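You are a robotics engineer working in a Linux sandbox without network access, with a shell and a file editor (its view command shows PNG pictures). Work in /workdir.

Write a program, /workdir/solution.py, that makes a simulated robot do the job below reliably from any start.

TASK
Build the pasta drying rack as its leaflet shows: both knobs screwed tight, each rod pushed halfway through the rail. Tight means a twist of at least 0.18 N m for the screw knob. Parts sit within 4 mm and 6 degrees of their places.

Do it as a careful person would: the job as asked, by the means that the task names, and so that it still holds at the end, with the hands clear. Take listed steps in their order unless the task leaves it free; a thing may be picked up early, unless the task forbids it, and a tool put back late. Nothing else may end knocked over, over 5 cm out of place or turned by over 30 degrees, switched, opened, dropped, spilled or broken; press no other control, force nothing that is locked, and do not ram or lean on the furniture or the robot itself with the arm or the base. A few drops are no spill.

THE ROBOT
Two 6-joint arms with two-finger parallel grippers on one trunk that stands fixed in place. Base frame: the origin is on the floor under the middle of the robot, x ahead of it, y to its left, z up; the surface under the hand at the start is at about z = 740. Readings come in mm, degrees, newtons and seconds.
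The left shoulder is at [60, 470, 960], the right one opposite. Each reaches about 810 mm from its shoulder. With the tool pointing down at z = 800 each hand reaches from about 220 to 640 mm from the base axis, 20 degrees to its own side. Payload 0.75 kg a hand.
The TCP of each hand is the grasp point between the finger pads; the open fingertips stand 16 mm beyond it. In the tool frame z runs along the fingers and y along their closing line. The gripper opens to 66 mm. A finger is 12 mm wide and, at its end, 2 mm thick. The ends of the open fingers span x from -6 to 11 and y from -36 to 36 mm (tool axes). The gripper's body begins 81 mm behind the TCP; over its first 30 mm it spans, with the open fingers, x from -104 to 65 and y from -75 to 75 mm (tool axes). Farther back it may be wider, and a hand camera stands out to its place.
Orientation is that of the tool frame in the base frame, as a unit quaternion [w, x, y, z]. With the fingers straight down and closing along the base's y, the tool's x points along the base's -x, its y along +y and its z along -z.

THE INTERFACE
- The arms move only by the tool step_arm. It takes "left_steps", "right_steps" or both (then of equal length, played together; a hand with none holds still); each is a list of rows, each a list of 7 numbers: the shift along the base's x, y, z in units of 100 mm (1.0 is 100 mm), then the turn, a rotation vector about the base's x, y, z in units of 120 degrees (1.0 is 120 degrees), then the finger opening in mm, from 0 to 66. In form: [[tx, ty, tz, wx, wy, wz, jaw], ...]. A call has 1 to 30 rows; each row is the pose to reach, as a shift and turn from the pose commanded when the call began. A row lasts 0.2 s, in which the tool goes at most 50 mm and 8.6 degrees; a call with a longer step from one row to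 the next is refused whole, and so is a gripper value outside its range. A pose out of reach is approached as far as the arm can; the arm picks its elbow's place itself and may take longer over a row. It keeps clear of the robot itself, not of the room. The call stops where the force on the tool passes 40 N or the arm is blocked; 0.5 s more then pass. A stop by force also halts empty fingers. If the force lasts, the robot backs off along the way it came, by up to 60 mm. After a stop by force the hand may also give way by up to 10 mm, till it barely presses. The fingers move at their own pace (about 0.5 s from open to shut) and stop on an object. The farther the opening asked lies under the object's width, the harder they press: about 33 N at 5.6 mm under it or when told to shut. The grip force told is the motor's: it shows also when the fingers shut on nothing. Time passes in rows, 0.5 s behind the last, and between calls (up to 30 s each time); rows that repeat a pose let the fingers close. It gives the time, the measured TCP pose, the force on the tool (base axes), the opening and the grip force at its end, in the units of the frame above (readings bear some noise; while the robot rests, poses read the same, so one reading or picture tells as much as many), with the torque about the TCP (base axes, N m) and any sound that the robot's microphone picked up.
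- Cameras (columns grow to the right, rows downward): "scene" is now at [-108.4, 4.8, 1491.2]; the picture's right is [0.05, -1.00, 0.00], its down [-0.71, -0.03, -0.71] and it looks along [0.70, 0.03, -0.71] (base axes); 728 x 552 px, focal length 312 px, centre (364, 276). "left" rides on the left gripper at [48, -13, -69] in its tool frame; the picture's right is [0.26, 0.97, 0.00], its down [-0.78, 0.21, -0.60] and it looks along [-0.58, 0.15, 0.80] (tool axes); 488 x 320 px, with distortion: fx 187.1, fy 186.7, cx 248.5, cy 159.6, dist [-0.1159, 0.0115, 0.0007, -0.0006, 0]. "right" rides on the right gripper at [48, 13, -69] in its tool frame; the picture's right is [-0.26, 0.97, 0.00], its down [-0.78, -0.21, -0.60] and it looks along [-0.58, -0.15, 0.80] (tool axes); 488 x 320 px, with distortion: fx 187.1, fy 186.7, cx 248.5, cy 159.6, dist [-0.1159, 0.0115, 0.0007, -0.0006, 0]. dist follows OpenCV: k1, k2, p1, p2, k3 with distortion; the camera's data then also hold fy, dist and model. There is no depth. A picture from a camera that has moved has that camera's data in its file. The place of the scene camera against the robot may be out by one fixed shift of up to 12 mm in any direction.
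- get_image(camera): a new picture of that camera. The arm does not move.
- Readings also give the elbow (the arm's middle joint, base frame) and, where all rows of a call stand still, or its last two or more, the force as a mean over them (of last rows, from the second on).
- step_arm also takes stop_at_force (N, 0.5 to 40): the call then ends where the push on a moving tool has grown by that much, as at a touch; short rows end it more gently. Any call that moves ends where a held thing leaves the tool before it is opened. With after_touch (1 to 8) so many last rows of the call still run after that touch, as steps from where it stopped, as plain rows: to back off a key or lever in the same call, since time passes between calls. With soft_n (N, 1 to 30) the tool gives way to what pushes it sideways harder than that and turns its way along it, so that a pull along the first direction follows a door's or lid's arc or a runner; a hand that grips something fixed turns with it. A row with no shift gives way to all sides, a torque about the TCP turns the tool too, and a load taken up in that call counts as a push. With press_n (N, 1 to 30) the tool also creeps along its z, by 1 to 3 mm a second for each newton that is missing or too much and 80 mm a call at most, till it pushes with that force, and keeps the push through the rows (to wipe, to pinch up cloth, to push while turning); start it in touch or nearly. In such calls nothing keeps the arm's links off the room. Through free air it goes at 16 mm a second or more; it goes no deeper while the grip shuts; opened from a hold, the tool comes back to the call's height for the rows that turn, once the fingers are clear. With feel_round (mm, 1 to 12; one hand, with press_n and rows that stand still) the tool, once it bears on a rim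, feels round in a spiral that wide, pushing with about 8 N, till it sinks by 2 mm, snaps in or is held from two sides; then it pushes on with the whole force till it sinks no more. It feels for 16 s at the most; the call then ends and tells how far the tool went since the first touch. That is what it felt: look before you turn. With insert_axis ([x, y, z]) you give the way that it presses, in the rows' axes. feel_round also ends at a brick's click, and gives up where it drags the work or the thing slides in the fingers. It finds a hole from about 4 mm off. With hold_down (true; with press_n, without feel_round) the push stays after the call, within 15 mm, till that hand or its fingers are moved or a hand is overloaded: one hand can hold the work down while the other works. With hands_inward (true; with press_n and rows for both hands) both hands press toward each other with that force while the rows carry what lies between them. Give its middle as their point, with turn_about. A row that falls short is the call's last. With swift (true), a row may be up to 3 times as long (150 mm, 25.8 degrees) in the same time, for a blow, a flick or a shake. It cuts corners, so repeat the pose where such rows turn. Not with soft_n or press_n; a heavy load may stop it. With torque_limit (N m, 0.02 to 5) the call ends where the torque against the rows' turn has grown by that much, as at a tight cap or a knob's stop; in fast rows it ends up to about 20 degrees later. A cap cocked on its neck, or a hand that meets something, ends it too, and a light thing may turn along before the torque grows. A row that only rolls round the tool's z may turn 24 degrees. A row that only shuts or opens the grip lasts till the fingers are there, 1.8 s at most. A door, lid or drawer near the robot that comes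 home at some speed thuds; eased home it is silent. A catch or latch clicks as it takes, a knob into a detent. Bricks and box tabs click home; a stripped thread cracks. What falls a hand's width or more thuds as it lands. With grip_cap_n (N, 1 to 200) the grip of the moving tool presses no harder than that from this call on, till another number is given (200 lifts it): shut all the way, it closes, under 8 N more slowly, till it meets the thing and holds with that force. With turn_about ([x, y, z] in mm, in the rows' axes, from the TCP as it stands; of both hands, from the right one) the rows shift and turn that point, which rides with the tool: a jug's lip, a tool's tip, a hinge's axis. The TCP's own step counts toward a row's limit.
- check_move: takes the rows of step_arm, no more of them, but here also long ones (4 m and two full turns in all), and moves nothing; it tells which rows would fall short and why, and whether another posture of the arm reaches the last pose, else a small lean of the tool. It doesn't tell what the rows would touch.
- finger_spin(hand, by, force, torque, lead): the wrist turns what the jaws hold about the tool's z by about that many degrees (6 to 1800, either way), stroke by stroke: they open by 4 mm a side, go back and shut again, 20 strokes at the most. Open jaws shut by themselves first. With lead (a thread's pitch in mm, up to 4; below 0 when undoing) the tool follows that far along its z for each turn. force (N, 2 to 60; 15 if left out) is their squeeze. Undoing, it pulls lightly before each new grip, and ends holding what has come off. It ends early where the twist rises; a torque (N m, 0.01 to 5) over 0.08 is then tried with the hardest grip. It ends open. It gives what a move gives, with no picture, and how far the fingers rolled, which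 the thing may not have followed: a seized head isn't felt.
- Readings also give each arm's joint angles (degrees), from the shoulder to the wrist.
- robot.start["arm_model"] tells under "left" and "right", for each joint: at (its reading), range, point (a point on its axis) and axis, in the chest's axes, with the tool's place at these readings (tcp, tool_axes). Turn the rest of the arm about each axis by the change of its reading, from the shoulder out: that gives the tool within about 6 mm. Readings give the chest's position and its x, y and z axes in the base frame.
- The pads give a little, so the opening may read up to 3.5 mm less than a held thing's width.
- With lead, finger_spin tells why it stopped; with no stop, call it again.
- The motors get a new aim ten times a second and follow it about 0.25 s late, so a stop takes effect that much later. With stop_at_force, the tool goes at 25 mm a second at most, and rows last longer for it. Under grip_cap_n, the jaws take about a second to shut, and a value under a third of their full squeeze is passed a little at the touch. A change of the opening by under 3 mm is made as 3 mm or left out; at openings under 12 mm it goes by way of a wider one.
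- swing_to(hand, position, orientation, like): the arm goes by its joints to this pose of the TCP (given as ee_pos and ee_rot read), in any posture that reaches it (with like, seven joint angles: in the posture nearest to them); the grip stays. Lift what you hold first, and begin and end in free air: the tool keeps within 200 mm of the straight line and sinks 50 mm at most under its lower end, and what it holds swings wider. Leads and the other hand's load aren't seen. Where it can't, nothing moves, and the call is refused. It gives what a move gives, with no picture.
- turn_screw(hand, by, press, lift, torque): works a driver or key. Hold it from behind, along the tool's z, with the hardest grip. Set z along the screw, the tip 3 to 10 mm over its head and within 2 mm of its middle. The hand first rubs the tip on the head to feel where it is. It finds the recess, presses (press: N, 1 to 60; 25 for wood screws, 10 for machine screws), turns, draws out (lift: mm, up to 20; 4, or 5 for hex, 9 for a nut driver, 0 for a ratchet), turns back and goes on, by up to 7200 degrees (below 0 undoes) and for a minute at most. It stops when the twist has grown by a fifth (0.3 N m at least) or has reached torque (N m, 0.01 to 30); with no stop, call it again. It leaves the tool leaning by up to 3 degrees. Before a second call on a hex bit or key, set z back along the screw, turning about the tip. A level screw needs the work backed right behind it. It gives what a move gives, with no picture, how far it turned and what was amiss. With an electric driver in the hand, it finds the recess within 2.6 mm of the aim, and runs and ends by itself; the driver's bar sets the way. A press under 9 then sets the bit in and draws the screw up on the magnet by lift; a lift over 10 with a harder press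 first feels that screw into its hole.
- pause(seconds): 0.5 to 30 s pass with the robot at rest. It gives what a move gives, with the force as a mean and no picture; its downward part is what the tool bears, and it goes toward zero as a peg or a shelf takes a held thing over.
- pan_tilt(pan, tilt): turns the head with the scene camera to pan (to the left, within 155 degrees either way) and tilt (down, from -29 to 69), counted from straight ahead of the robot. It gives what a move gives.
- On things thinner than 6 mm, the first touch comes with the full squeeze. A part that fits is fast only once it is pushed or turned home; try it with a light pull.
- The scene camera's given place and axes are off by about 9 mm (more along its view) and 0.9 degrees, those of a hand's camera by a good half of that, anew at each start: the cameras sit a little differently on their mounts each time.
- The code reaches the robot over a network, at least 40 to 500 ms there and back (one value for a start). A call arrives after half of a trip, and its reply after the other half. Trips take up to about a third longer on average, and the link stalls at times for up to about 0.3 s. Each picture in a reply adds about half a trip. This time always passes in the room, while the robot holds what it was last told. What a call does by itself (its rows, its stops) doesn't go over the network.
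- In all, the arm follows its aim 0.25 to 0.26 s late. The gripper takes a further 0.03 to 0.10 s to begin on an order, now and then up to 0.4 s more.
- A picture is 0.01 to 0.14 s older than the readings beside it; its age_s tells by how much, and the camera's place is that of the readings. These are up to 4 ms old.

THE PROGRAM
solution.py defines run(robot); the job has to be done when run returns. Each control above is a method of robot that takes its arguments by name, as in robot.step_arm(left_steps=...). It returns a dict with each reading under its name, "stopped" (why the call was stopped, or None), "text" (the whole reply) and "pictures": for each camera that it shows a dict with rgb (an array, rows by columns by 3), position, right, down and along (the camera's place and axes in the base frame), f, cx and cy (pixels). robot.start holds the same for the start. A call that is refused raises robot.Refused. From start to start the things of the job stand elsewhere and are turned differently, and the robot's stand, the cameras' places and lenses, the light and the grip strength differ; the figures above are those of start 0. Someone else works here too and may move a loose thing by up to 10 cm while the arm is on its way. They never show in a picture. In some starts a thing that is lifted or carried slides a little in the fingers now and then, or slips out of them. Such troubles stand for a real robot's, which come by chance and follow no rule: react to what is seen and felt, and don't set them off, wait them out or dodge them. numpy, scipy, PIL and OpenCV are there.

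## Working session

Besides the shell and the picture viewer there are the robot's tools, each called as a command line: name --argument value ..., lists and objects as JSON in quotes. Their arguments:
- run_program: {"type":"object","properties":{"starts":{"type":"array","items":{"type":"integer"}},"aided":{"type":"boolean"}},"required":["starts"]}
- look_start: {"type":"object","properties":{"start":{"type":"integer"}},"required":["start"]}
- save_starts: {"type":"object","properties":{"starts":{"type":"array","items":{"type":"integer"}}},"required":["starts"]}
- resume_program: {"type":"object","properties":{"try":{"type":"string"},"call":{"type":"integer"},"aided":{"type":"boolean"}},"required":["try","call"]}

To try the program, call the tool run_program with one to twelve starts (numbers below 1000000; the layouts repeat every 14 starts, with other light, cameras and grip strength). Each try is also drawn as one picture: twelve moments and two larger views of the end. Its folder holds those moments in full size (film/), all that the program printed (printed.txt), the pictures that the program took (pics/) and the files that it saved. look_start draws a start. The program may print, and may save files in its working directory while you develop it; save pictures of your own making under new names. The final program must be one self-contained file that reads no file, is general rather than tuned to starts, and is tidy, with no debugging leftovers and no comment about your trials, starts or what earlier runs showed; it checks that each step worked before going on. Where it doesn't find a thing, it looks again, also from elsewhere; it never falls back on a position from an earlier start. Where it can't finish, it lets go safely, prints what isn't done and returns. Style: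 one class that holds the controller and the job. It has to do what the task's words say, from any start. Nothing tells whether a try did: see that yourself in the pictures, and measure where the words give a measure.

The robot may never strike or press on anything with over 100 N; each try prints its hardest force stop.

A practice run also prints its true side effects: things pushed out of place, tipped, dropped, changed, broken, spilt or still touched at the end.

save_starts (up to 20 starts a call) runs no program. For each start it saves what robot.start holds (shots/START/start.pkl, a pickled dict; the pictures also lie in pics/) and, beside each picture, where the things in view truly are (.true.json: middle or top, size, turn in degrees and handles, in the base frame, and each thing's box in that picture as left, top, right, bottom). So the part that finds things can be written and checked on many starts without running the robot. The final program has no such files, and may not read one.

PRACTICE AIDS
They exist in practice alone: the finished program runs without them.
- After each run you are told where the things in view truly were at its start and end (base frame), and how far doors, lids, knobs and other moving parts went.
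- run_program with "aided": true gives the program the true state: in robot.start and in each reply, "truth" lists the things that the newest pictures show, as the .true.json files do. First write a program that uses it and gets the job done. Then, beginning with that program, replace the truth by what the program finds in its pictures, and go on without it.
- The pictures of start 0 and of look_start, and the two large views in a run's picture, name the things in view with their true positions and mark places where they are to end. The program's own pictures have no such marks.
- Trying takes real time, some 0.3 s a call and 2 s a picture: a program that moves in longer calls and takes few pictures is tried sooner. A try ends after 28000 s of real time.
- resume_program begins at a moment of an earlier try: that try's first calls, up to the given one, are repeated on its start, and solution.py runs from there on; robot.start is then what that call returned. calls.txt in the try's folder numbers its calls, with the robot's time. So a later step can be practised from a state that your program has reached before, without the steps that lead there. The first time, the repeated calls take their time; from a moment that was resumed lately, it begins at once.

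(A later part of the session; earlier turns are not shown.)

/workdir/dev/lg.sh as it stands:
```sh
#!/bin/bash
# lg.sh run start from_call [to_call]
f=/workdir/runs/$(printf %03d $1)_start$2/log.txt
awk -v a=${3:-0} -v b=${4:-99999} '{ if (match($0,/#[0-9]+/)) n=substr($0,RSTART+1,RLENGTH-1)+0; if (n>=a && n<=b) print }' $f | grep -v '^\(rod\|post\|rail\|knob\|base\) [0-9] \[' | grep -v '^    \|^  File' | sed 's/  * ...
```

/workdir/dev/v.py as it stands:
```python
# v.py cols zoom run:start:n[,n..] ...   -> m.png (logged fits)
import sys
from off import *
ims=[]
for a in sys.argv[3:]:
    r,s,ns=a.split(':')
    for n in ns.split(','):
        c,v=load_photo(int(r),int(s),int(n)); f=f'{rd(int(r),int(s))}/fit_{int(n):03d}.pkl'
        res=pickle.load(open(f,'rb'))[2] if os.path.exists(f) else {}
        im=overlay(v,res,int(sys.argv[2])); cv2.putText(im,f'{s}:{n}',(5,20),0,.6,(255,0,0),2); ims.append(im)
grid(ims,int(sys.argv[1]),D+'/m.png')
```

View /workdir/dev/m.png

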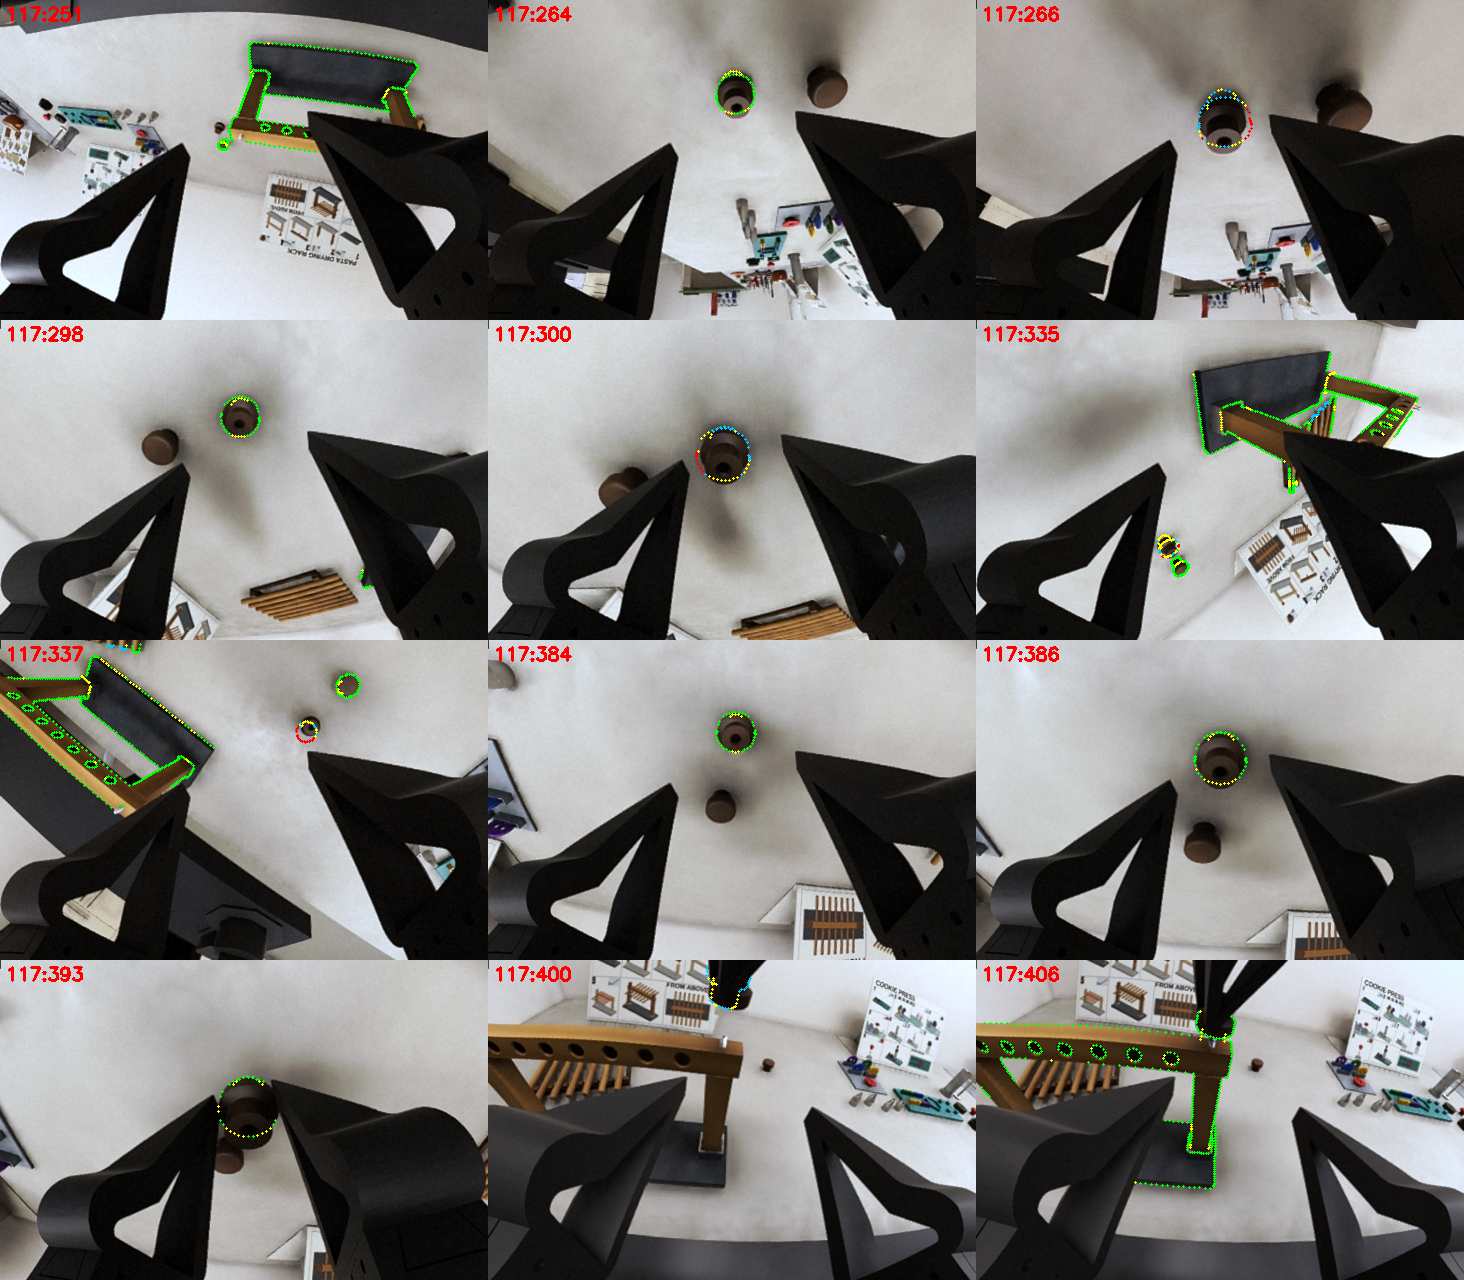

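```bash
cd /workdir; dev/lg.sh 24 113 5 103 | grep -av ' drive ' | cut -c1-260 ; dev/lg.sh 24 113 512 527 | cut -c1-200; dev/lg.sh 24 113 695 728 | cut -c1-200
```

```text
 #6 look scene dcam [0 0 0 0 0 0] 
 search base 1/1 in 1.1s [461.4 101.6 740 156.1]
 #7 look left dcam [0 0 0 0 0 -0] 
 #9 look left dcam [8.9 -3.5 0.4 1.9 0.8 2.1] base1:140/147(9.3mm,0.3d)
 #11 look left dcam [-2.7 1.1 1.9 0.8 -0.7 -0.2] base1:114/116(5.0mm,0.1d)
 #13 look left dcam [2.2 -0.2 2.8 0 -0.1 0.1] base1:133/148(2.6mm,0.0d)
 #15 look right dcam [0 0 0 0 0 0] 
 #17 look right dcam [0 0 0 0 0 -0] base1:122/177w17!
 #19 look right dcam [-4 0.1 -3.6 3.1 1 -0.8] base1:149/152(1.7mm,0.2d)
 #21 look right dcam [2.1 1.2 -0.4 -0.3 -0.1 -0] base1:154/156
 #23 look scene dcam [0.1 0 1 0 0 -0] base1:203/205
 search rod 0/7 in 33.8s
 search rail 0/1 in 22.6s
 search post 1/2 in 16.0s [696.1 -38.4 740 162.5]
 search knob 1/2 in 12.6s [736 103.2 740 -128.7]
 search rod 0/7 in 9.5s
 search rail 0/1 in 6.8s
 search post 0/1 in 7.1s
 search knob 0/1 in 5.8s
 search rod 0/7 in 11.2s
 search rail 0/1 in 7.3s
 search post 1/1 in 6.7s [360.9 397.9 753 -27.9]
 search knob 0/1 in 9.0s
 search rod 0/7 in 11.5s
 search rail 0/1 in 8.3s
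 search knob 0/1 in 8.1s
 #25 look left dcam [1.6 1.6 3 0.3 -0.1 -0.1] base1:175/191(1.8mm,0.0d) post1:60/61(1.7mm,5.4d) knob1:24/64w6 post2:87/108(3.6mm,0.9d)
 #28 look left dcam [1.8 -0.3 -0.3 0 -0.5 -0.1] base1:93/93 knob1:9/65w15! post2:44/108(1.3mm,0.2d)
 #31 look left dcam [1 1.6 0.8 0.2 -0.1 -0.1] base1:164/175 post1:84/86(1.0mm,1.2d) knob1:7/68w25!(1.6mm,0.0d) post2:42/108(1.0mm,0.2d)
 #34 look right dcam [-1.4 -0.2 -0.5 -0.3 -0.1 0.2] base1:167/176 post1:82/106(1.7mm,1.4d) knob1:6/66w24!(0.9mm,0.0d)
 #36 look right dcam [0.9 0 1.8 0 0.1 0.1] base1:183/188 post1:62/64(1.0mm,1.3d) knob1:0/32w25! post2:80/106(1.3mm,0.1d)
 #38 look scene dcam [0 0 0 0 0 -0] base1:203/205
 #39 look left dcam [0 0 0 0 0 0] 
 #41 look left dcam [0.1 -0.5 0 0.1 0.1 0.2] base1:159/161 post1:105/106 post2:46/101w7
 #43 look left dcam [-0.1 -0.2 0.1 0 0.1 0] base1:160/163 post1:101/106 post2:22/90w8!
 #45 look left dcam [0.3 -0.7 -0.9 -0.1 0.1 -0.1] base1:177/178(1.3mm,0.1d) post1:107/107(1.7mm,0.2d) post2:47/108
 #47 look right dcam [0 0 0 0 0 0] 
 #50 look right dcam [-0.3 -0.4 1.3 -0.1 0.1 0.1] base1:188/202(1.1mm,0.1d) post1:64/67(1.2mm,0.0d) post2:56/108
 #52 look right dcam [0.6 0.8 0.2 0.1 0 -0] base1:148/169 post1:79/106 post2:10/81!
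 #54 look right dcam [0.1 0.5 0 0.1 0 0] base1:118/134 post1:75/93 post2:8/108!
 #56 look scene dcam [0.1 -0.2 0 0 0 0] base1:203/205 post1:103/106 post2:69/106
 search rod 5/7 in 9.1s [347.1 311.4 758 -35.5] [364.1 336.1 758 144.5] [434.8 434.7 758 -35.6] [416.8 410.1 758 -35.5] [451.4 458.5 758 -35.6]
 search rail 1/1 in 6.4s [633.4 -242 752 -1.1]
 search knob 2/2 in 5.4s [358.7 -154.9 740 176.5] [476.8 -137.4 740 -47.4]
 search rod 2/2 in 8.0s [400.1 385.1 758 -35.3] [385.6 361.8 758 -35.8]
 search rod 2/2 in 13.0s [384.3 361 758 -36.3] [386.2 367.6 746 143.1]
 #58 look left dcam [-0.8 -2.2 0.2 -0.1 0.1 -0.1] base1:122/125 post2:5/26w7! rod1:82/96(1.9mm,0.3d) rod2:56/67(3.1mm,0.5d) rod3:14/14(1.7mm,0.4d) rod4:17/28(1.8mm,0.3d) rod5:31/51(1.6mm,1.2d)
 #60 look left dcam [0 -0.3 -0.1 0.1 0 0.1] base1:130/131(1.1mm,0.0d) post2:88/108 rod1:93/96(1.0mm,0.2d) rod2:96/96(5.3mm,0.4d) rod3:68/96(4.1mm,0.7d) rod4:67/96(3.9mm,0.8d) rod5:95/96(2.1mm,0.9d)
 #62 look left dcam [0.9 -0.2 -0.2 -0.1 -0.1 0] base1:144/145 post1:99/100 post2:4/24w12! rod1:40/59 rod2:16/41 rod4:8/15! rod5:48/53
 #65 look right dcam [0 -1.4 0.3 0 0 -0] base1:175/177 post1:84/85 knob1:12/12(1.0mm,0.1d) rail1:154/155(1.1mm,0.1d) knob2:50/51(1.1mm,1.8d)
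 #67 look right dcam [-0.8 0.6 -0.8 0.1 0 0.1] base1:98/98(1.0mm,0.0d) post1:33/33(1.2mm,0.1d) knob1:51/63(1.1mm,16.5d) rail1:124/140(1.0mm,0.1d) knob2:46/63(1.3mm,1.8d)
 #69 look right dcam [0.1 -0.3 -0.8 0 0 -0] base1:63/63 knob1:50/63 rail1:110/135 knob2:51/61
 #71 look scene dcam [0 0 0 0 0 0] 
 search base 1/1 in 1.4s [461.3 101.6 740 -23.9]
 #72 look left dcam [0 0 0 0 0 0] 
 #74 look left dcam [-1 -6.9 2.6 3 -2.2 0.3] base1:117/118(7.9mm,0.0d)
 #76 look left dcam [0.5 2.4 -0.6 0.4 0 0.9] base1:182/200
 #78 look left dcam [0.2 0.6 -0.6 0 -0.2 -0.1] base1:193/198
 #80 look right dcam [0 0 0 0 0 0] 
 #82 look right dcam [3.1 -5.1 -5 2.7 0.9 0.2] base1:114/118
 #84 look right dcam [-4 7.8 2.7 0.8 -0.3 -0.2] base1:190/196(1.6mm,0.1d)
 #86 look right dcam [2 0.9 1.9 -0.1 0.2 0.2] base1:156/164(1.6mm,0.2d)
 #88 look scene dcam [0 0 0.9 0 0 -0] base1:203/205
 search rod 7/7 in 6.1s [398.5 390 758 144.6] [415.7 415.1 758 -35.5] [363.4 339.9 758 144.6] [450.4 464.1 758 144.4] [433.6 439.8 758 -35.6] [380 365.6 758 144.4] [661.3 -242.1 758 2]
 search rail 1/1 in 4.7s [632.6 -239.3 752 179]
 search post 2/2 in 4.3s [697.3 -33.1 740 -20.4] [535.9 -113.2 740 89.4]
 search knob 2/2 in 4.4s [357.5 -152.4 740 153.2] [475.9 -134.7 740 47.4]
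 search rod 1/1 in 4.8s [345.7 315.6 758 -35.5]
 #90 look left dcam [1.3 2.9 1.5 0.4 -0.2 -0.2] base1:177/182(1.7mm,0.0d) knob1:57/64(3.0mm,0.1d) rod1:93/96(4.6mm,0.5d) rod2:90/96(5.6mm,0.1d) rod3:89/96(4.2mm,0.3d) rod4:91/96(3.2mm,0.4d) rod5:90/96(5.3mm,0.2d) knob2:11/11(2.4mm,0.5d) rod6:88/96(5.1mm,0.4d) 
 #92 look left dcam [3.8 1 1.2 0.5 -0.1 -0.3] base1:86/86(2.6mm,0.2d) rod1:90/96(2.7mm,0.4d) rod2:92/96(2.8mm,0.4d) rod3:96/96(2.9mm,0.5d) rod4:91/96(2.9mm,0.4d) rod5:85/96(2.8mm,0.3d) rod6:95/96(2.7mm,0.6d) rod7:93/96(2.8mm,0.6d)
 #94 look left dcam [2.4 0.2 -1.8 -0.2 -0.5 0.1] base1:115/127 knob1:59/67 post2:86/89(0.9mm,5.9d) rod1:66/96 rod2:57/81 rod3:84/96(1.0mm,0.2d) rod4:55/65(0.9mm,0.2d) rod5:48/69(0.9mm,0.2d) rail1:73/73(1.9mm,0.4d) knob2:57/65 rod6:77/96(1.0mm,0.3d) rod7:83/96(
 #98 look right dcam [-0.3 -1.9 -0.9 0.1 0 0.2] base1:144/147(2.8mm,0.2d) post1:39/39(2.8mm,0.2d) knob1:38/39(2.1mm,1.9d) post2:106/107(1.8mm,3.5d) rod3:41/81(2.8mm,0.2d) rod4:17/30(3.1mm,0.1d) rail1:120/130(2.3mm,0.1d) knob2:47/58(2.7mm,7.2d) rod6:15/24(2.8mm
 #100 look right dcam [-0.8 -0.9 -0.1 0 0 -0.1] base1:131/133 post1:92/92 knob1:51/52 post2:95/96 rod1:50/52 rod2:45/48 rod3:58/58 rod4:18/24 rod5:42/46 rail1:100/102 knob2:52/52 rod6:54/54 rod7:61/62
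 #102 look right dcam [-1.1 0.4 0.9 0 0.3 0.1] base1:150/152 post1:105/106(1.3mm,0.3d) post2:106/106(1.0mm,0.1d) rod1:73/96 rod2:50/96 rod3:89/96 rod4:11/44! rod5:21/74! rail1:69/69(1.3mm,0.1d) knob2:49/50 rod6:70/96 rod7:85/96
== CHECKPOINT move_base call 103 t=310.6
 #515 drive left t=954.1 (1.3) at [385.1 183.3 962.2] err [-4.9 -3.1 4] dq [0.8 0.2 -1 -0.1 1.8 -0.1] F [0.3, -1.0, 3.6] w 44.1 
 #516 drive left t=955.2 (1.1) at [386.7 184.8 961.7] err [-3.3 -1.6 3.4] dq [0.4 0.2 -0.9 0.2 1.6 -0.2] F [4.0, -5.1, -0.9] w 44.1 
 #517 drive left t=956.3 (1.1) at [387.4 185.9 960.9] err [-2.6 -0.5 2.6] dq [0.2 -0.1 -0.4 0.2 1 -0.1] F [7.8, -7.0, -0.1] w 44.1 
 #518 drive left t=957.4 (1.1) at [387.9 186.9 960.1] err [-2.1 0.5 1.8] dq [0.1 -0.1 -0.2 0.2 0.8 -0.1] F [7.3, -7.9, 0.4] w 44.1 
 torque 0.33616999366753103 28.4 [-2 1.7 -1.1 -0.2 -0.2 22.3]
 #523 drive left t=964.2 (1.5) at [385 189.8 985.9] err [-2.3 1.8 6.3] dq [0 -0.4 -0.7 0 1.7 0] F [0.8, -1.1, -4.8] w 52.4 
 #524 drive left t=966.0 (1.8) at [383.5 191.3 1024.8] err [-1.9 1.9 3.9] dq [0 -0.2 -0.5 0.1 1.3 -0] F [0.5, -1.0, -4.4] w 52.4 
 #525 look left dcam [0 0 -0.1 0 0 -0] base1:31/31M(2.0mm,0.3d) knob1:17/43!(2.5mm,0.3d)
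SETBACK the knob 1 is not where it was 
== CHECKPOINT recover call 525 t=966.0
 #527 drive left t=970.9 (3.6) at [347.8 422.2 1173.7] err [-4.6 -0.9 -0.7] dq [0.5 0 -0.1 -0.2 1.4 0.3] F [6.6, -2.4, 4.8] w 66.1 
== CHECKPOINT scan call 528 t=971.8
 #695 look right dcam [0 -0.2 -0.1 0 0 0.1] base1:71/71 post2:56/56 rail1:78/82 rod6:18/22
 offset [40.6 -0.6 0.2 -0.1 -0.1 -0.3] sd [0.44, 0.71]
 #696 drive left t=1251.6 (3.1) at [310.4 1 929] err [-0.1 0.7 -0.4] dq [-0.1 -0.1 0.2 0.2 0 -0.4] F [-4.0, 9.4, -1.7] w 11.2 
 #697 look left dcam [-0.2 0.2 0.2 0 0 0] base1:71/71 post1:23/26 post2:21/22 rod6:30/34
 #698 look right dcam [0.1 -0.2 -0.2 0 0 0] base1:71/71 post2:56/56 rail1:26/29
 #698 look right dcam [0 0 0 0 0 -0] 
 offset [5 -0.6 -0.4 -0.1 -0.2 -0.4] sd [0.51, 1.7]
 #699 drive left t=1253.6 (2.0) at [316.4 0.4 928.8] err [0.2 0.8 -0.4] dq [-0.1 0 0.1 0.2 0 -0.5] F [-5.1, 8.4, -2.0] w 11.2 
 #700 look left dcam [-0.2 0.2 0 0 0 0] base1:82/82 post1:24/29 post2:24/26 rod6:31/34
 #701 look right dcam [0.1 -0.1 -0.1 0 0 0] base1:71/72 post1:11/11 post2:56/57 rail1:23/25
 #701 look right dcam [0 0 0 0 0 0] 
 #702 drive right t=1261.8 (8.2) at [458.7 -65.1 997.1] err [-1.5 0.3 -0.5] dq [0.2 -0.2 0.4 -0.2 -0.2 0] F [-12.0, -8.9, -4.8] w 66.1 
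 #703 look right dcam [-0.7 0.1 0.3 0 0 0] base1:35/40 post1:20/23 rail1:27/28 rod6:54/64(2.6mm,0.1d)
 offset [0.8 0.1 0 -0.1 -0.1 -0.4] sd [0.46, 0.34]
 #704 drive left t=1263.3 (1.5) at [317.2 -0.3 929] err [0.1 0 -0.1] dq [0 0 0 0 0 -0.1] F [-4.2, 7.2, -1.3] w 11.2 
 #706 drive left t=1265.9 (1.5) at [314.1 2.6 950] err [-0.5 -0.3 1.5] dq [0.1 -0.2 0.1 -0.1 -0.1 -0] F [0.3, -2.2, -3.9] w 22.1 
 #707 drive left t=1267.7 (1.8) at [309.3 9.4 983.9] err [0.2 0.5 -0.2] dq [0 0 0.1 0 0 -0.1] F [0.3, -1.7, -4.1] w 22.1 
 #708 look left dcam [-0.2 0.6 0 0 0 -0] base1:78/78 post1:42/43 post2:28/29 rail1:18/19 rod6:67/67
 #709 look right dcam [-0.2 0 0.1 0 0 0] base1:34/39 post1:19/23 rail1:32/33 rod6:73/79
 final [0.9 0.5 -0.4 -0.1 0.2 -0.2] [0.6 0.3]
== CHECKPOINT reseat rail 1 call 709 t=1267.7
 #710 drive right t=1272.2 (4.5) at [362 -414.5 1175.4] err [-1.9 -1.9 -1.4] dq [-0.3 -0.3 0.5 0 0.1 0] F [7.9, -0.1, 5.9] w 66.1 
 #711 drive left t=1276.1 (3.9) at [374.9 54.1 1012.5] err [-0.1 0.1 0.2] dq [0.1 -0.1 0.1 -0.2 0 0.1] F [-7.2, 9.0, -2.7] w 65.5 
 #712 look left dcam [-0.9 -0.4 -0.1 0 0.1 -0.1] base1:79/79 rail1:37/39
 #713 drive left t=1278.0 (1.9) at [372.7 45.3 964] err [-0.4 -1.7 -0.9] dq [0.2 0.3 -0.3 -0.1 -0.1 0.3] F [1.9, -0.9, 3.6] w 45.5 
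 #714 look left dcam [-0.2 0 0 0 0 0] base1:31/31 rail1:38/38
 #715 drive left t=1279.7 (1.7) at [372.2 44.2 949.5] err [-0.3 -0.3 0.3] dq [0.1 -0.1 0 -0.1 -0.1 0.1] F [0.7, -1.3, 2.8] w 45.5 
 #716 drive left t=1281.2 (1.5) at [372.1 43.1 932.6] err [0.2 1 -0.8] dq [0 -0.2 0.4 -0.2 -0.3 0] F [1.1, -0.6, 3.3] w 45.5 
 #718 drive right t=1290.5 (8.2) at [279 106.8 943.6] err [-1.1 0.3 0.5] dq [0.1 -0.2 0.4 -0.3 -0.3 0.3] F [-0.1, -4.7, 2.1] w 66.1 
 #719 drive left t=1291.8 (1.3) at [373.1 44 930.5] err [1 0.7 4.9] dq [-0.2 -0.3 -0.5 0.2 0.7 0.1] F [3.1, -0.6, 15.3] w 25.2 
 #720 look left dcam [0.1 0 0 0 0 -0] base1:14/14 rail1:34/34
 #721 look right dcam [-0.1 0.2 0.2 -0.2 0 0.1] base1:53/53 post1:29/32 post2:45/45 rail1:43/44
 offset [0.4 1.8 0.9 -0.8 -0.3 -0] sd [0.64, 0.49]
 #722 drive left t=1293.8 (2.0) at [373 44.1 930.6] err [0.3 0.1 0] dq [-0.1 0.1 -0.1 0.1 0.1 -0.1] F [-1.1, 2.6, 7.6] w 25.2 
 #724 drive left t=1296.4 (1.5) at [373.2 46.4 949.3] err [-0.1 -0.9 -0.3] dq [0 0.1 -0.2 0.3 0 -0.1] F [0.2, -1.1, -4.9] w 46.3 
 #725 drive left t=1298.1 (1.7) at [375.9 51.3 985] err [1.3 -0.7 1.3] dq [-0.1 0.2 -0.6 0.1 0.3 -0.3] F [1.9, -3.7, -3.7] w 46.3 
 #726 look left dcam [-0.1 0 0 0 0 -0] base1:35/70(2.7mm,0.1d) rail1:33/36M(3.5mm,0.2d)
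 #727 look right dcam [0 -0.1 0.2 0.1 -0.1 0] base1:52/52(1.1mm,0.2d) post1:30/32 post2:45/45(1.4mm,0.2d) rail1:50/51(1.8mm,0.5d)
 final [0.3 0.5 0 -0.3 -0.2 -0.2] [0.9 0.5]
== CHECKPOINT set_rod call 727 t=1298.1
 #728 drive left t=1303.9 (5.8) at [393.7 463.3 844.7] err [0.9 -0.6 -0.1] dq [0.2 0.2 -0.2 -0.2 0.1 0.1] F [8.2, -0.8, -2.6] w 66.1 
```

```bash
cd /workdir/dev; python3 v.py 3 1 24:113:9,11,13,17,19,21,23,25,28 
```

```text
(no output)
```

View /workdir/dev/m.png

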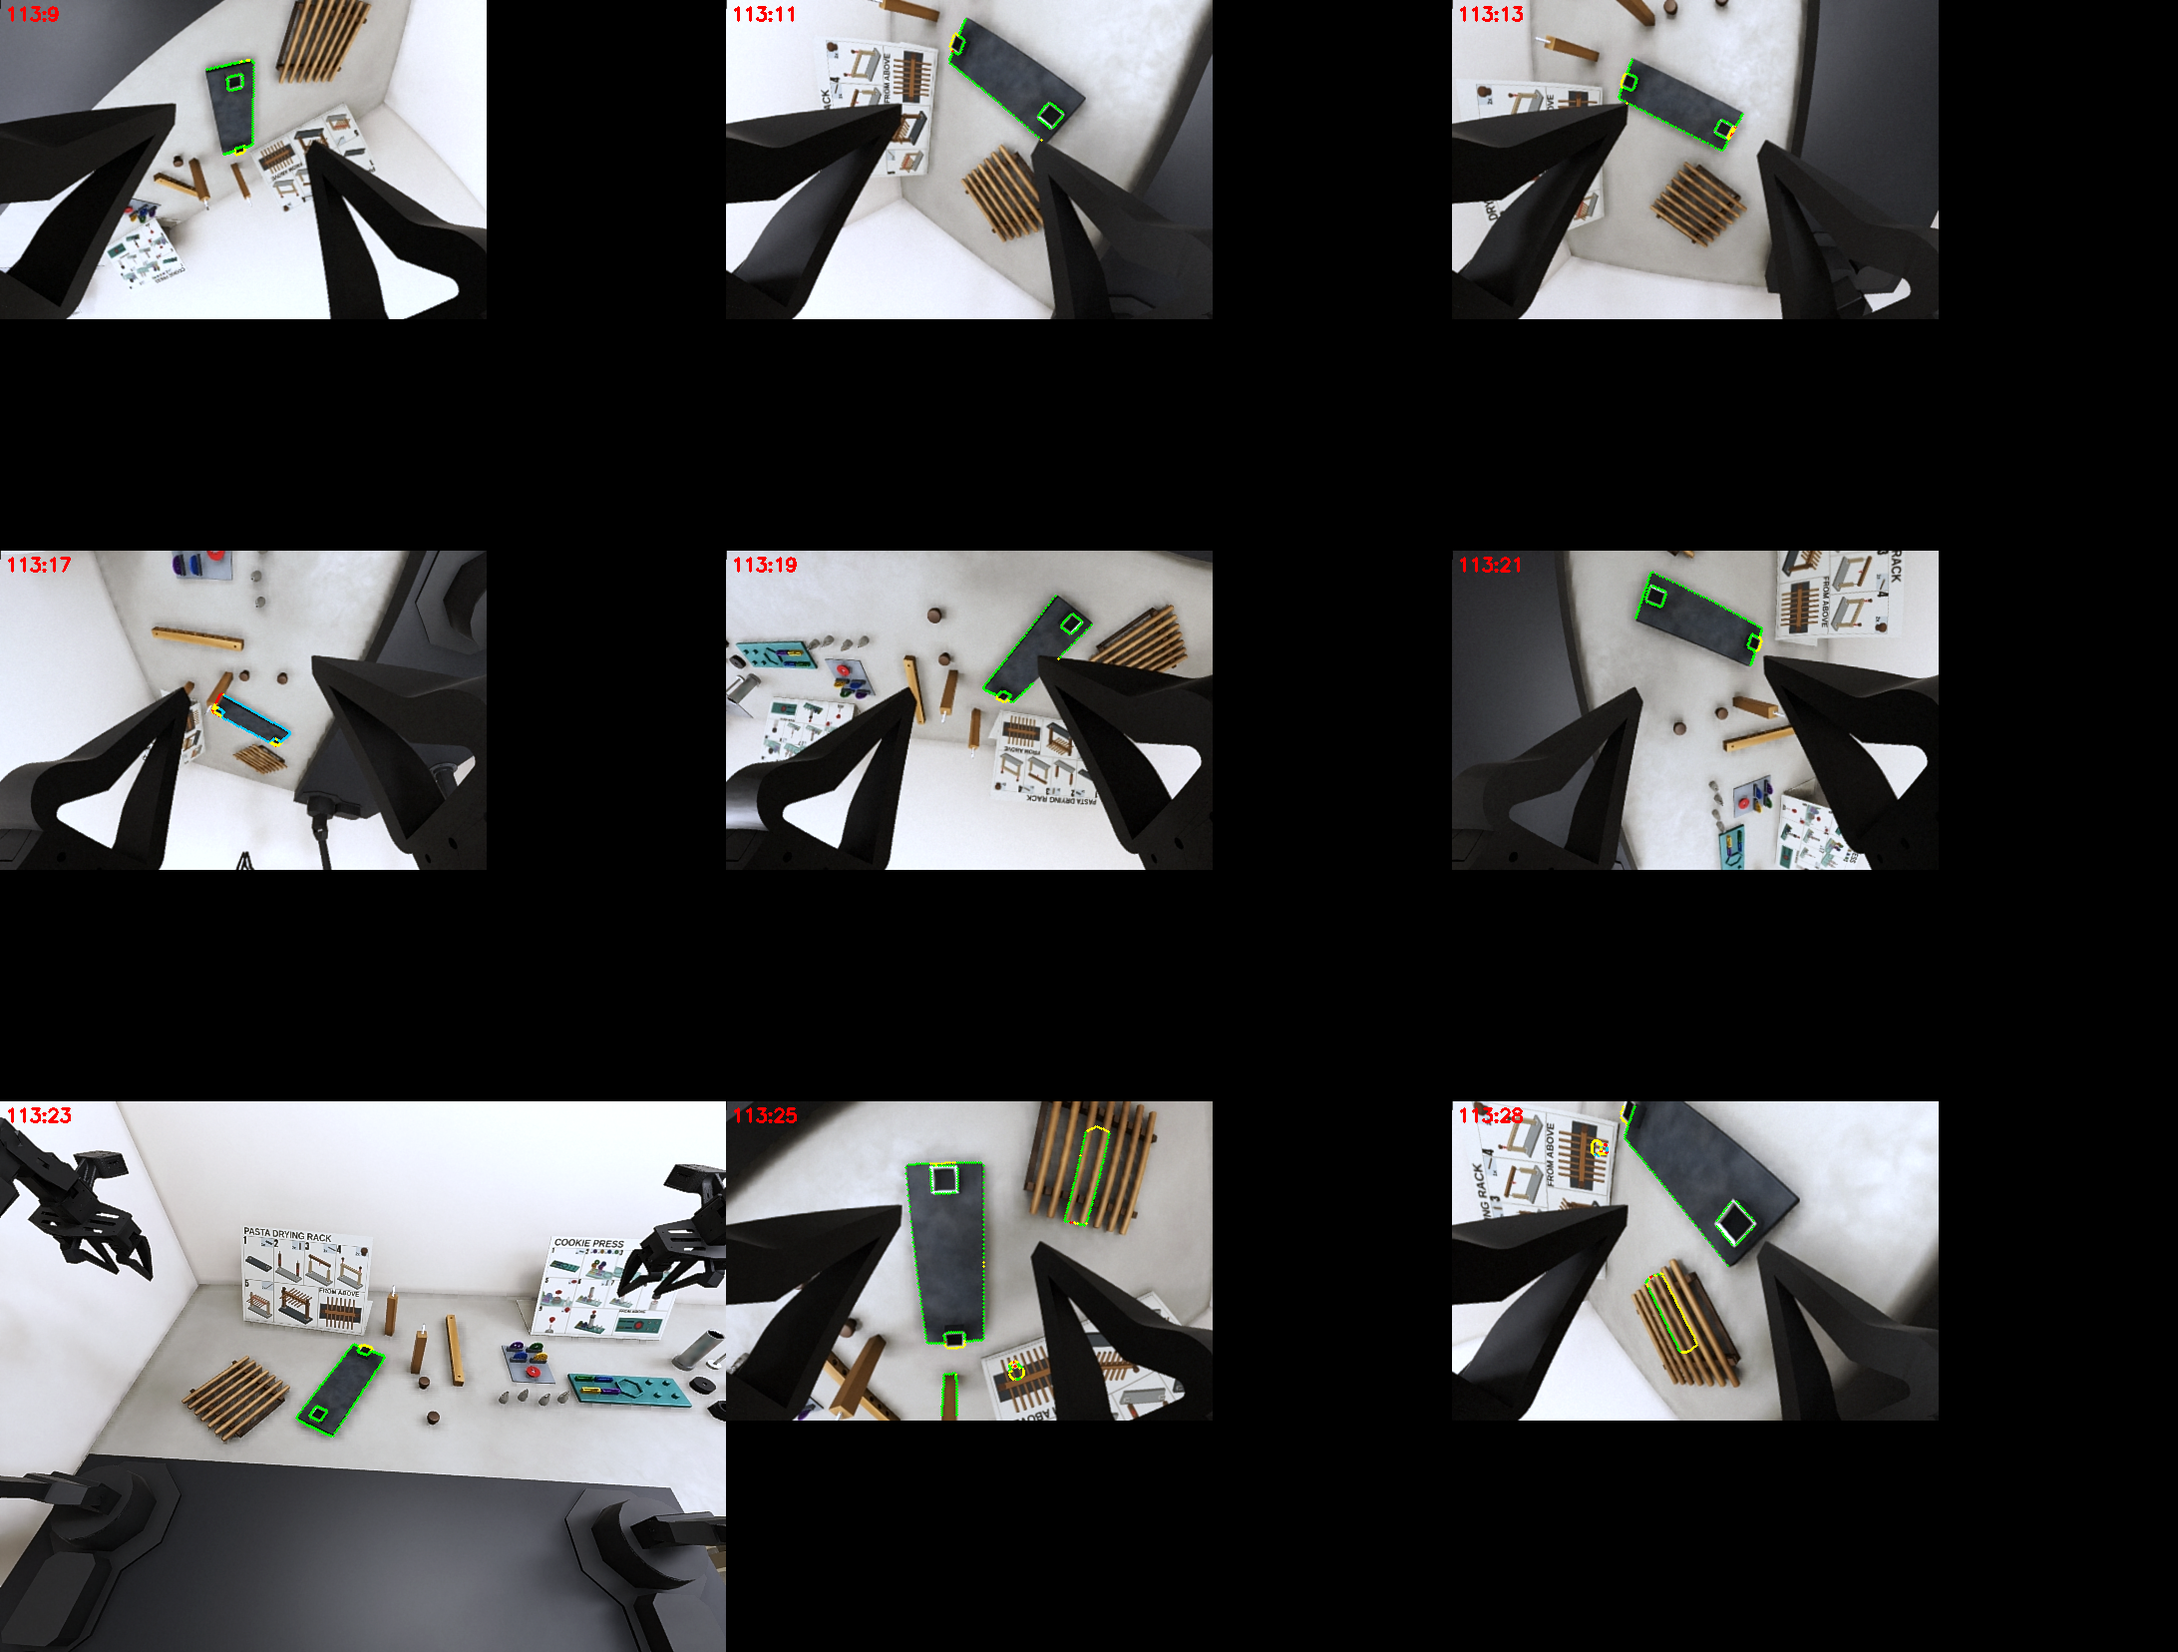

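```bash
cd /workdir; dev/lg.sh 24 112 101 152 | grep -av ' drive ' | sed 's/rod[0-9]:[^ ]* //g' | cut -c1-220 ; dev/lg.sh 24 118 200 305 | grep -av ' drive ' | sed 's/rod[0-9]:[^ ]* //g'| cut -c1-220
```

```text
== CHECKPOINT scan call 101 t=193.2
 #102 look scene dcam [-0.1 0.2 0.1 0 0 0] base1:189/216
 #103 look left dcam [0 0 0 0 0 0] 
 #105 look left dcam [1.1 0.1 0.2 0.1 0 -0.1] base1:145/149 rail1:4/95w49! post1:101/107 knob1:27/47w6 knob2:53/65 rod7:81/83
 #107 look left dcam [0.7 -0.2 0.4 0 -0.2 -0.1] base1:141/156 rail1:5/34w41! post1:103/106 knob2:49/63 rod7:92/96
 #109 look left dcam [0.5 -0.4 0.3 0.2 0.1 0.1] base1:151/160 rail1:3/108w40! post1:103/106 knob1:44/67w8 knob2:55/64 rod7:95/96
 #111 look right dcam [0 0 0 0 0 -0] 
 #113 look right dcam [0.4 0.3 0.1 0 -0.1 -0.1] base1:202/203 rail1:14/108w60! post1:41/41 knob1:45/61 rod7:15/44!
 #115 look right dcam [-0.1 -0.1 -0.2 -0.1 0.1 0.1] base1:163/165 rail1:18/108w53! post1:106/106 knob1:11/65w27! knob2:35/47 rod7:33/57
 #117 look right dcam [0.1 0.1 0.1 0 0 -0] base1:168/171 rail1:11/108w60! post1:107/107 knob1:31/63w23! knob2:32/40 rod7:13/22
 #119 look scene dcam [0.1 1 0.1 0.1 0 0] base1:189/216 rail1:15/108w54! post1:105/106 knob1:23/64w14! knob2:53/63 rod7:96/96
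 search rail 1/1 in 8.6s [553.5 -267 752 -156.6]
 search post 1/1 in 5.5s [481.6 -264.4 740 -152.7]
 search knob 0/1 in 7.4s
 search knob 0/1 in 10.6s
 search knob 0/1 in 10.4s
 #121 look right dcam [-0.5 -0.1 -0.4 0.1 0 0.1] base1:132/132 rail1:113/116 post1:22/22 post2:63/80(2.4mm,5.3d) knob2:52/65
 #123 look right dcam [0.1 -0.2 -0.1 0 0.1 0] base1:176/176 rail1:105/109 post1:12/12 post2:41/103! knob2:59/67 rod7:47/52
 #125 look right dcam [-0.4 -0.2 0.4 -0.1 -0.1 -0] base1:195/195 rail1:35/35 post1:103/106 post2:49/58(1.7mm,6.3d) knob2:24/27
 #127 look scene dcam [0 0.1 0 0 0 0] base1:189/216
 #128 look left dcam [0 0 0 0 0 0] 
 #130 look left dcam [0.1 0.3 -0.1 0 0 -0] base1:153/159 rail1:43/54w12! post2:75/80 rod7:39/40
 #133 look left dcam [0.9 0 0 0 0 0] base1:197/204 post1:76/79 knob2:50/61 rod7:95/95
 #135 look left dcam [0.5 0.2 0.1 -0.2 0 0] base1:118/125 rail1:100/112w6 post1:98/107 post2:70/83w7 knob2:50/62 rod7:54/57
 #137 look right dcam [0 0 0 0 0 -0] 
 #139 look right dcam [-0.1 -0.3 -0.2 0 0 0] base1:129/129 rail1:143/147 post1:104/106 post2:86/92 knob2:57/65 rod7:51/52
 #141 look right dcam [-0.1 0.2 0.2 0 0.1 0] base1:150/151 rail1:121/123 post2:96/103(0.2mm,5.9d) rod7:43/44
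 #143 look right dcam [0.2 -0.2 0 0 0 -0] base1:160/160 rail1:126/127 post1:106/107 post2:60/63(0.3mm,2.1d) knob2:39/51 rod7:16/16
 #145 look scene dcam [0.1 0.9 0.1 0.1 0 0] base1:189/216 rail1:126/129 post1:105/106 post2:55/76 knob2:51/62 rod7:95/96
 search knob 1/1 in 7.1s [576.3 -295.1 740 29.9]
 #148 look right dcam [0.6 0 0 0 -0.1 0] base1:123/125 rail1:109/109 post1:19/19 post2:28/34 knob1:30/30(1.2mm,0.0d)
 #150 look right dcam [-0.2 -0.2 0.1 0 -0.1 0.1] base1:132/143w6 rail1:105/106 post1:30/30 post2:12/12 knob1:32/37
== CHECKPOINT set_post call 152 t=325.8
 #202 look left dcam [0 0 0 0 0 0] knob1:33/45
FORCED DROP knob 1 [578.1 185.4 791.4 18.6 -22.7 -99.4]
SETBACK the knob 1 has slipped out 
== CHECKPOINT recover call 206 t=337.4
== CHECKPOINT scan call 213 t=350.9
 #214 look scene dcam [-0.1 -0.1 0 0 0 -0] base1:152/166
 #215 look left dcam [0 0 0 0 0 0] 
 #217 look left dcam [0.9 -0.3 0.6 0 -0.1 0] base1:130/130 rail1:151/152 post1:56/58 post2:59/59 knob2:52/63 rod7:90/96
 #219 look left dcam [-0.1 0.2 0 0.1 0.1 0.1] base1:126/126 rail1:126/127 post1:59/60 post2:59/59 knob2:54/65
 #221 look left dcam [0 0.1 -0.2 0 0 0] base1:137/138 rail1:75/77 post1:64/65 knob2:55/64 rod7:82/84
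 #223 look right dcam [0 0 0 0 0 0] 
 #225 look right dcam [0.5 0 -0.1 0 0 -0.1] base1:106/106 rail1:14/14 post1:17/17 post2:55/64 knob2:39/47
 #227 look right dcam [0 0.1 -0.2 0 0.1 0] base1:118/138 rail1:14/15 post1:16/18 post2:47/51 rod7:11/11
 #229 look right dcam [-0.2 -0.2 0.1 0 0 -0] base1:84/87 rail1:88/90 post1:52/52 post2:63/64 knob2:54/65 rod7:50/51
 #231 look scene dcam [-1 -0.5 0.1 0 0.1 -0] base1:153/167 rail1:133/133 post1:52/58 post2:52/58 knob2:49/61 rod7:90/96
 search knob 1/1 in 4.6s [494.1 188.4 740 173.3]
 #233 look left dcam [-0.1 0.5 0.3 0 0.1 0.1] base1:70/70 rail1:84/84 post1:35/36 post2:49/49 knob1:25/44(6.5mm,0.7d) knob2:48/53
 #235 look left dcam [-0.3 0.2 -0.2 0 0.1 -0] base1:151/151 rail1:118/121 post1:40/43 post2:61/62 knob1:15/38
 #237 look scene dcam [0 0 0 0 0 -0] base1:157/171
 #238 look left dcam [0 0 0 0 0 0] 
 #240 look left dcam [0.2 0 0.1 0 0 -0] base1:133/153 rail1:52/58 post1:60/62 post2:27/27 knob2:54/64
 #243 look left dcam [-0.8 0.5 -0.5 0 0 0.1] base1:165/173 rail1:28/30 post1:55/55 knob2:53/59 rod7:52/52
 #245 look left dcam [0.5 -0.1 0.6 -0.1 -0.1 0] base1:136/137 rail1:113/116 post1:49/54 post2:55/55 knob2:48/59 rod7:19/21
 #247 look right dcam [0 0 0 0 0 0] 
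 #249 look right dcam [-0.1 0 0 0 -0.1 -0] base1:149/150 rail1:143/144 post1:55/55 post2:61/62
 #251 look right dcam [0.9 -0.1 0 0 -0.1 -0] base1:155/159 rail1:127/128 post1:53/57 post2:54/57 rod7:17/23
 #253 look right dcam [-0.1 -0.3 -0.2 0 0 -0] base1:162/165 rail1:63/63 post2:60/62 knob2:54/63
 #255 look scene dcam [-0.2 0.1 0 0 0 -0] base1:156/170 rail1:146/146 post1:52/58 post2:52/58 knob2:49/61 rod7:88/96
 search knob 0/1 in 4.2s
 search knob 0/1 in 8.5s
 #256 look scene dcam [0 0 0 0 0 -0] 
 search base 1/1 in 2.1s [365.4 33.6 740 -98.8]
 #257 look left dcam [0 0 0 0 0 -0] 
 #259 look left dcam [5.9 2.8 -6.6 -1.6 -0.7 1.1] base1:156/158(8.5mm,0.1d) rail1:86/87(8.5mm,0.1d) post1:60/62(8.5mm,0.0d)
 #262 look left dcam [4.6 -5.6 -1.8 0.2 -0.9 -0.7] base1:135/140(2.4mm,0.1d) rail1:123/124(2.4mm,0.1d) post1:62/64(2.3mm,0.1d) post2:53/53(2.6mm,0.1d)
 #264 look left dcam [-1 1.3 -1.4 -0.2 -0.3 0.1] base1:76/76(1.9mm,0.1d) rail1:107/107(1.9mm,0.1d) post1:55/56(2.1mm,0.2d) post2:51/51(1.7mm,0.1d)
 #266 look right dcam [0 0 0 0 0 0] 
 #268 look right dcam [-2.5 -0.8 -14.2 1.1 2.4 -2.9] base1:140/150(6.1mm,0.7d) rail1:90/90(6.1mm,0.7d) post1:24/24(4.8mm,0.7d) post2:62/64(7.5mm,0.6d)
 #270 look right dcam [0.8 -1.5 -0.1 0 0.2 -0.1] base1:157/160 rail1:53/53 post1:25/25 post2:50/51
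 #272 look right dcam [1.2 -2.1 -3 0.2 0 -0.3] base1:126/133(1.2mm,0.1d) rail1:128/137(1.2mm,0.1d) post1:45/64(0.9mm,0.1d) post2:61/63(1.5mm,0.1d)
 #274 look scene dcam [-2.4 -0.8 -0.3 -0.1 0.1 -0.1] base1:151/167 rail1:146/146 post1:53/58 post2:53/58
 search rod 7/7 in 7.8s [508.3 362.9 758 165] [515.2 392.6 758 -14.8] [523.1 422.3 758 -15.1] [532.1 451.5 758 165.1] [556.2 539.4 758 165.2] [547.1 510.5 758 -14.9] [539.7 481 758 -14.8]
 search knob 2/2 in 3.8s [622.6 124.4 740 170.8] [492.9 191.9 740 -101.4]
 #276 look left dcam [3.8 4.6 5.3 0.1 -0.1 0.1] base1:89/117(7.1mm,0.1d) rail1:127/142(7.1mm,0.1d) post1:67/68(7.1mm,0.1d) post2:58/66(7.2mm,0.1d) knob1:58/65(10.8mm,0.4d) knob2:37/65(15.1mm,0.1d) rod7:63/83(14.5mm,0.6d)
 #278 look left dcam [0.1 0.7 -1.8 0 0.2 -0.1] base1:82/104 post1:27/34 knob1:45/66 knob2:29/63(1.0mm,0.1d) rod7:75/96(1.8mm,0.0d)
 #280 look left dcam [0.1 -1.8 -1.1 0.2 -0.2 -0.3] base1:57/81 post1:62/64 post2:46/52 knob1:57/68 knob2:10/66w30! rod7:84/96(0.9mm,0.2d)
 #282 look scene dcam [-0.1 -0.1 -0.1 0 0 -0] base1:154/169
 #283 look left dcam [0 0 0 0 0 -0] 
 #285 look left dcam [2 0.7 0.3 -0.1 -0.3 -0.1] base1:155/157 rail1:128/129 post1:57/59 post2:60/60 knob1:43/55 rod7:74/96
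 #287 look left dcam [0 0.7 -0.1 0.1 0.2 0.2] base1:116/116 rail1:114/115 post1:60/61 post2:57/57 knob1:52/62 rod7:23/23
 #289 look left dcam [0.5 0.1 -0.4 -0.1 0 -0] base1:143/145 rail1:99/116 post1:64/65 post2:60/60 knob1:19/22 rod7:95/96
 #291 look right dcam [0 0 0 0 0 0] 
 #293 look right dcam [-1.4 -2.8 -0.9 0 0.6 0.4] base1:137/160 rail1:59/61 post1:26/27 post2:60/60
 #295 look right dcam [-0.6 0.8 0 0 0 -0] base1:120/121 rail1:16/16 post2:58/65 knob1:52/63
 #297 look right dcam [-0.1 -0.4 0.1 -0.1 0.1 0.1] base1:118/121 rail1:115/119 post1:62/62 post2:65/66 knob1:15/15
 #299 look scene dcam [-1.3 0.3 -0.8 0 0.1 -0] base1:155/170 rail1:146/146 post1:53/58 post2:52/58 knob1:52/64 rod7:92/96
 search knob 0/1 in 4.4s
 search knob 1/1 in 5.8s [479.2 195 749.5 -18.7]
 #302 look left dcam [0.5 -0.4 0.3 0.1 -0.1 0.1] base1:92/103 rail1:130/130 post1:53/56 post2:64/66 knob2:49/78(2.4mm,14.1d)
 #304 look left dcam [0.1 -0.6 0.2 -0.1 0 0] base1:110/113 rail1:162/163 post1:62/64 post2:59/61 knob2:52/64
== CHECKPOINT set_knob call 305 t=576.6
```

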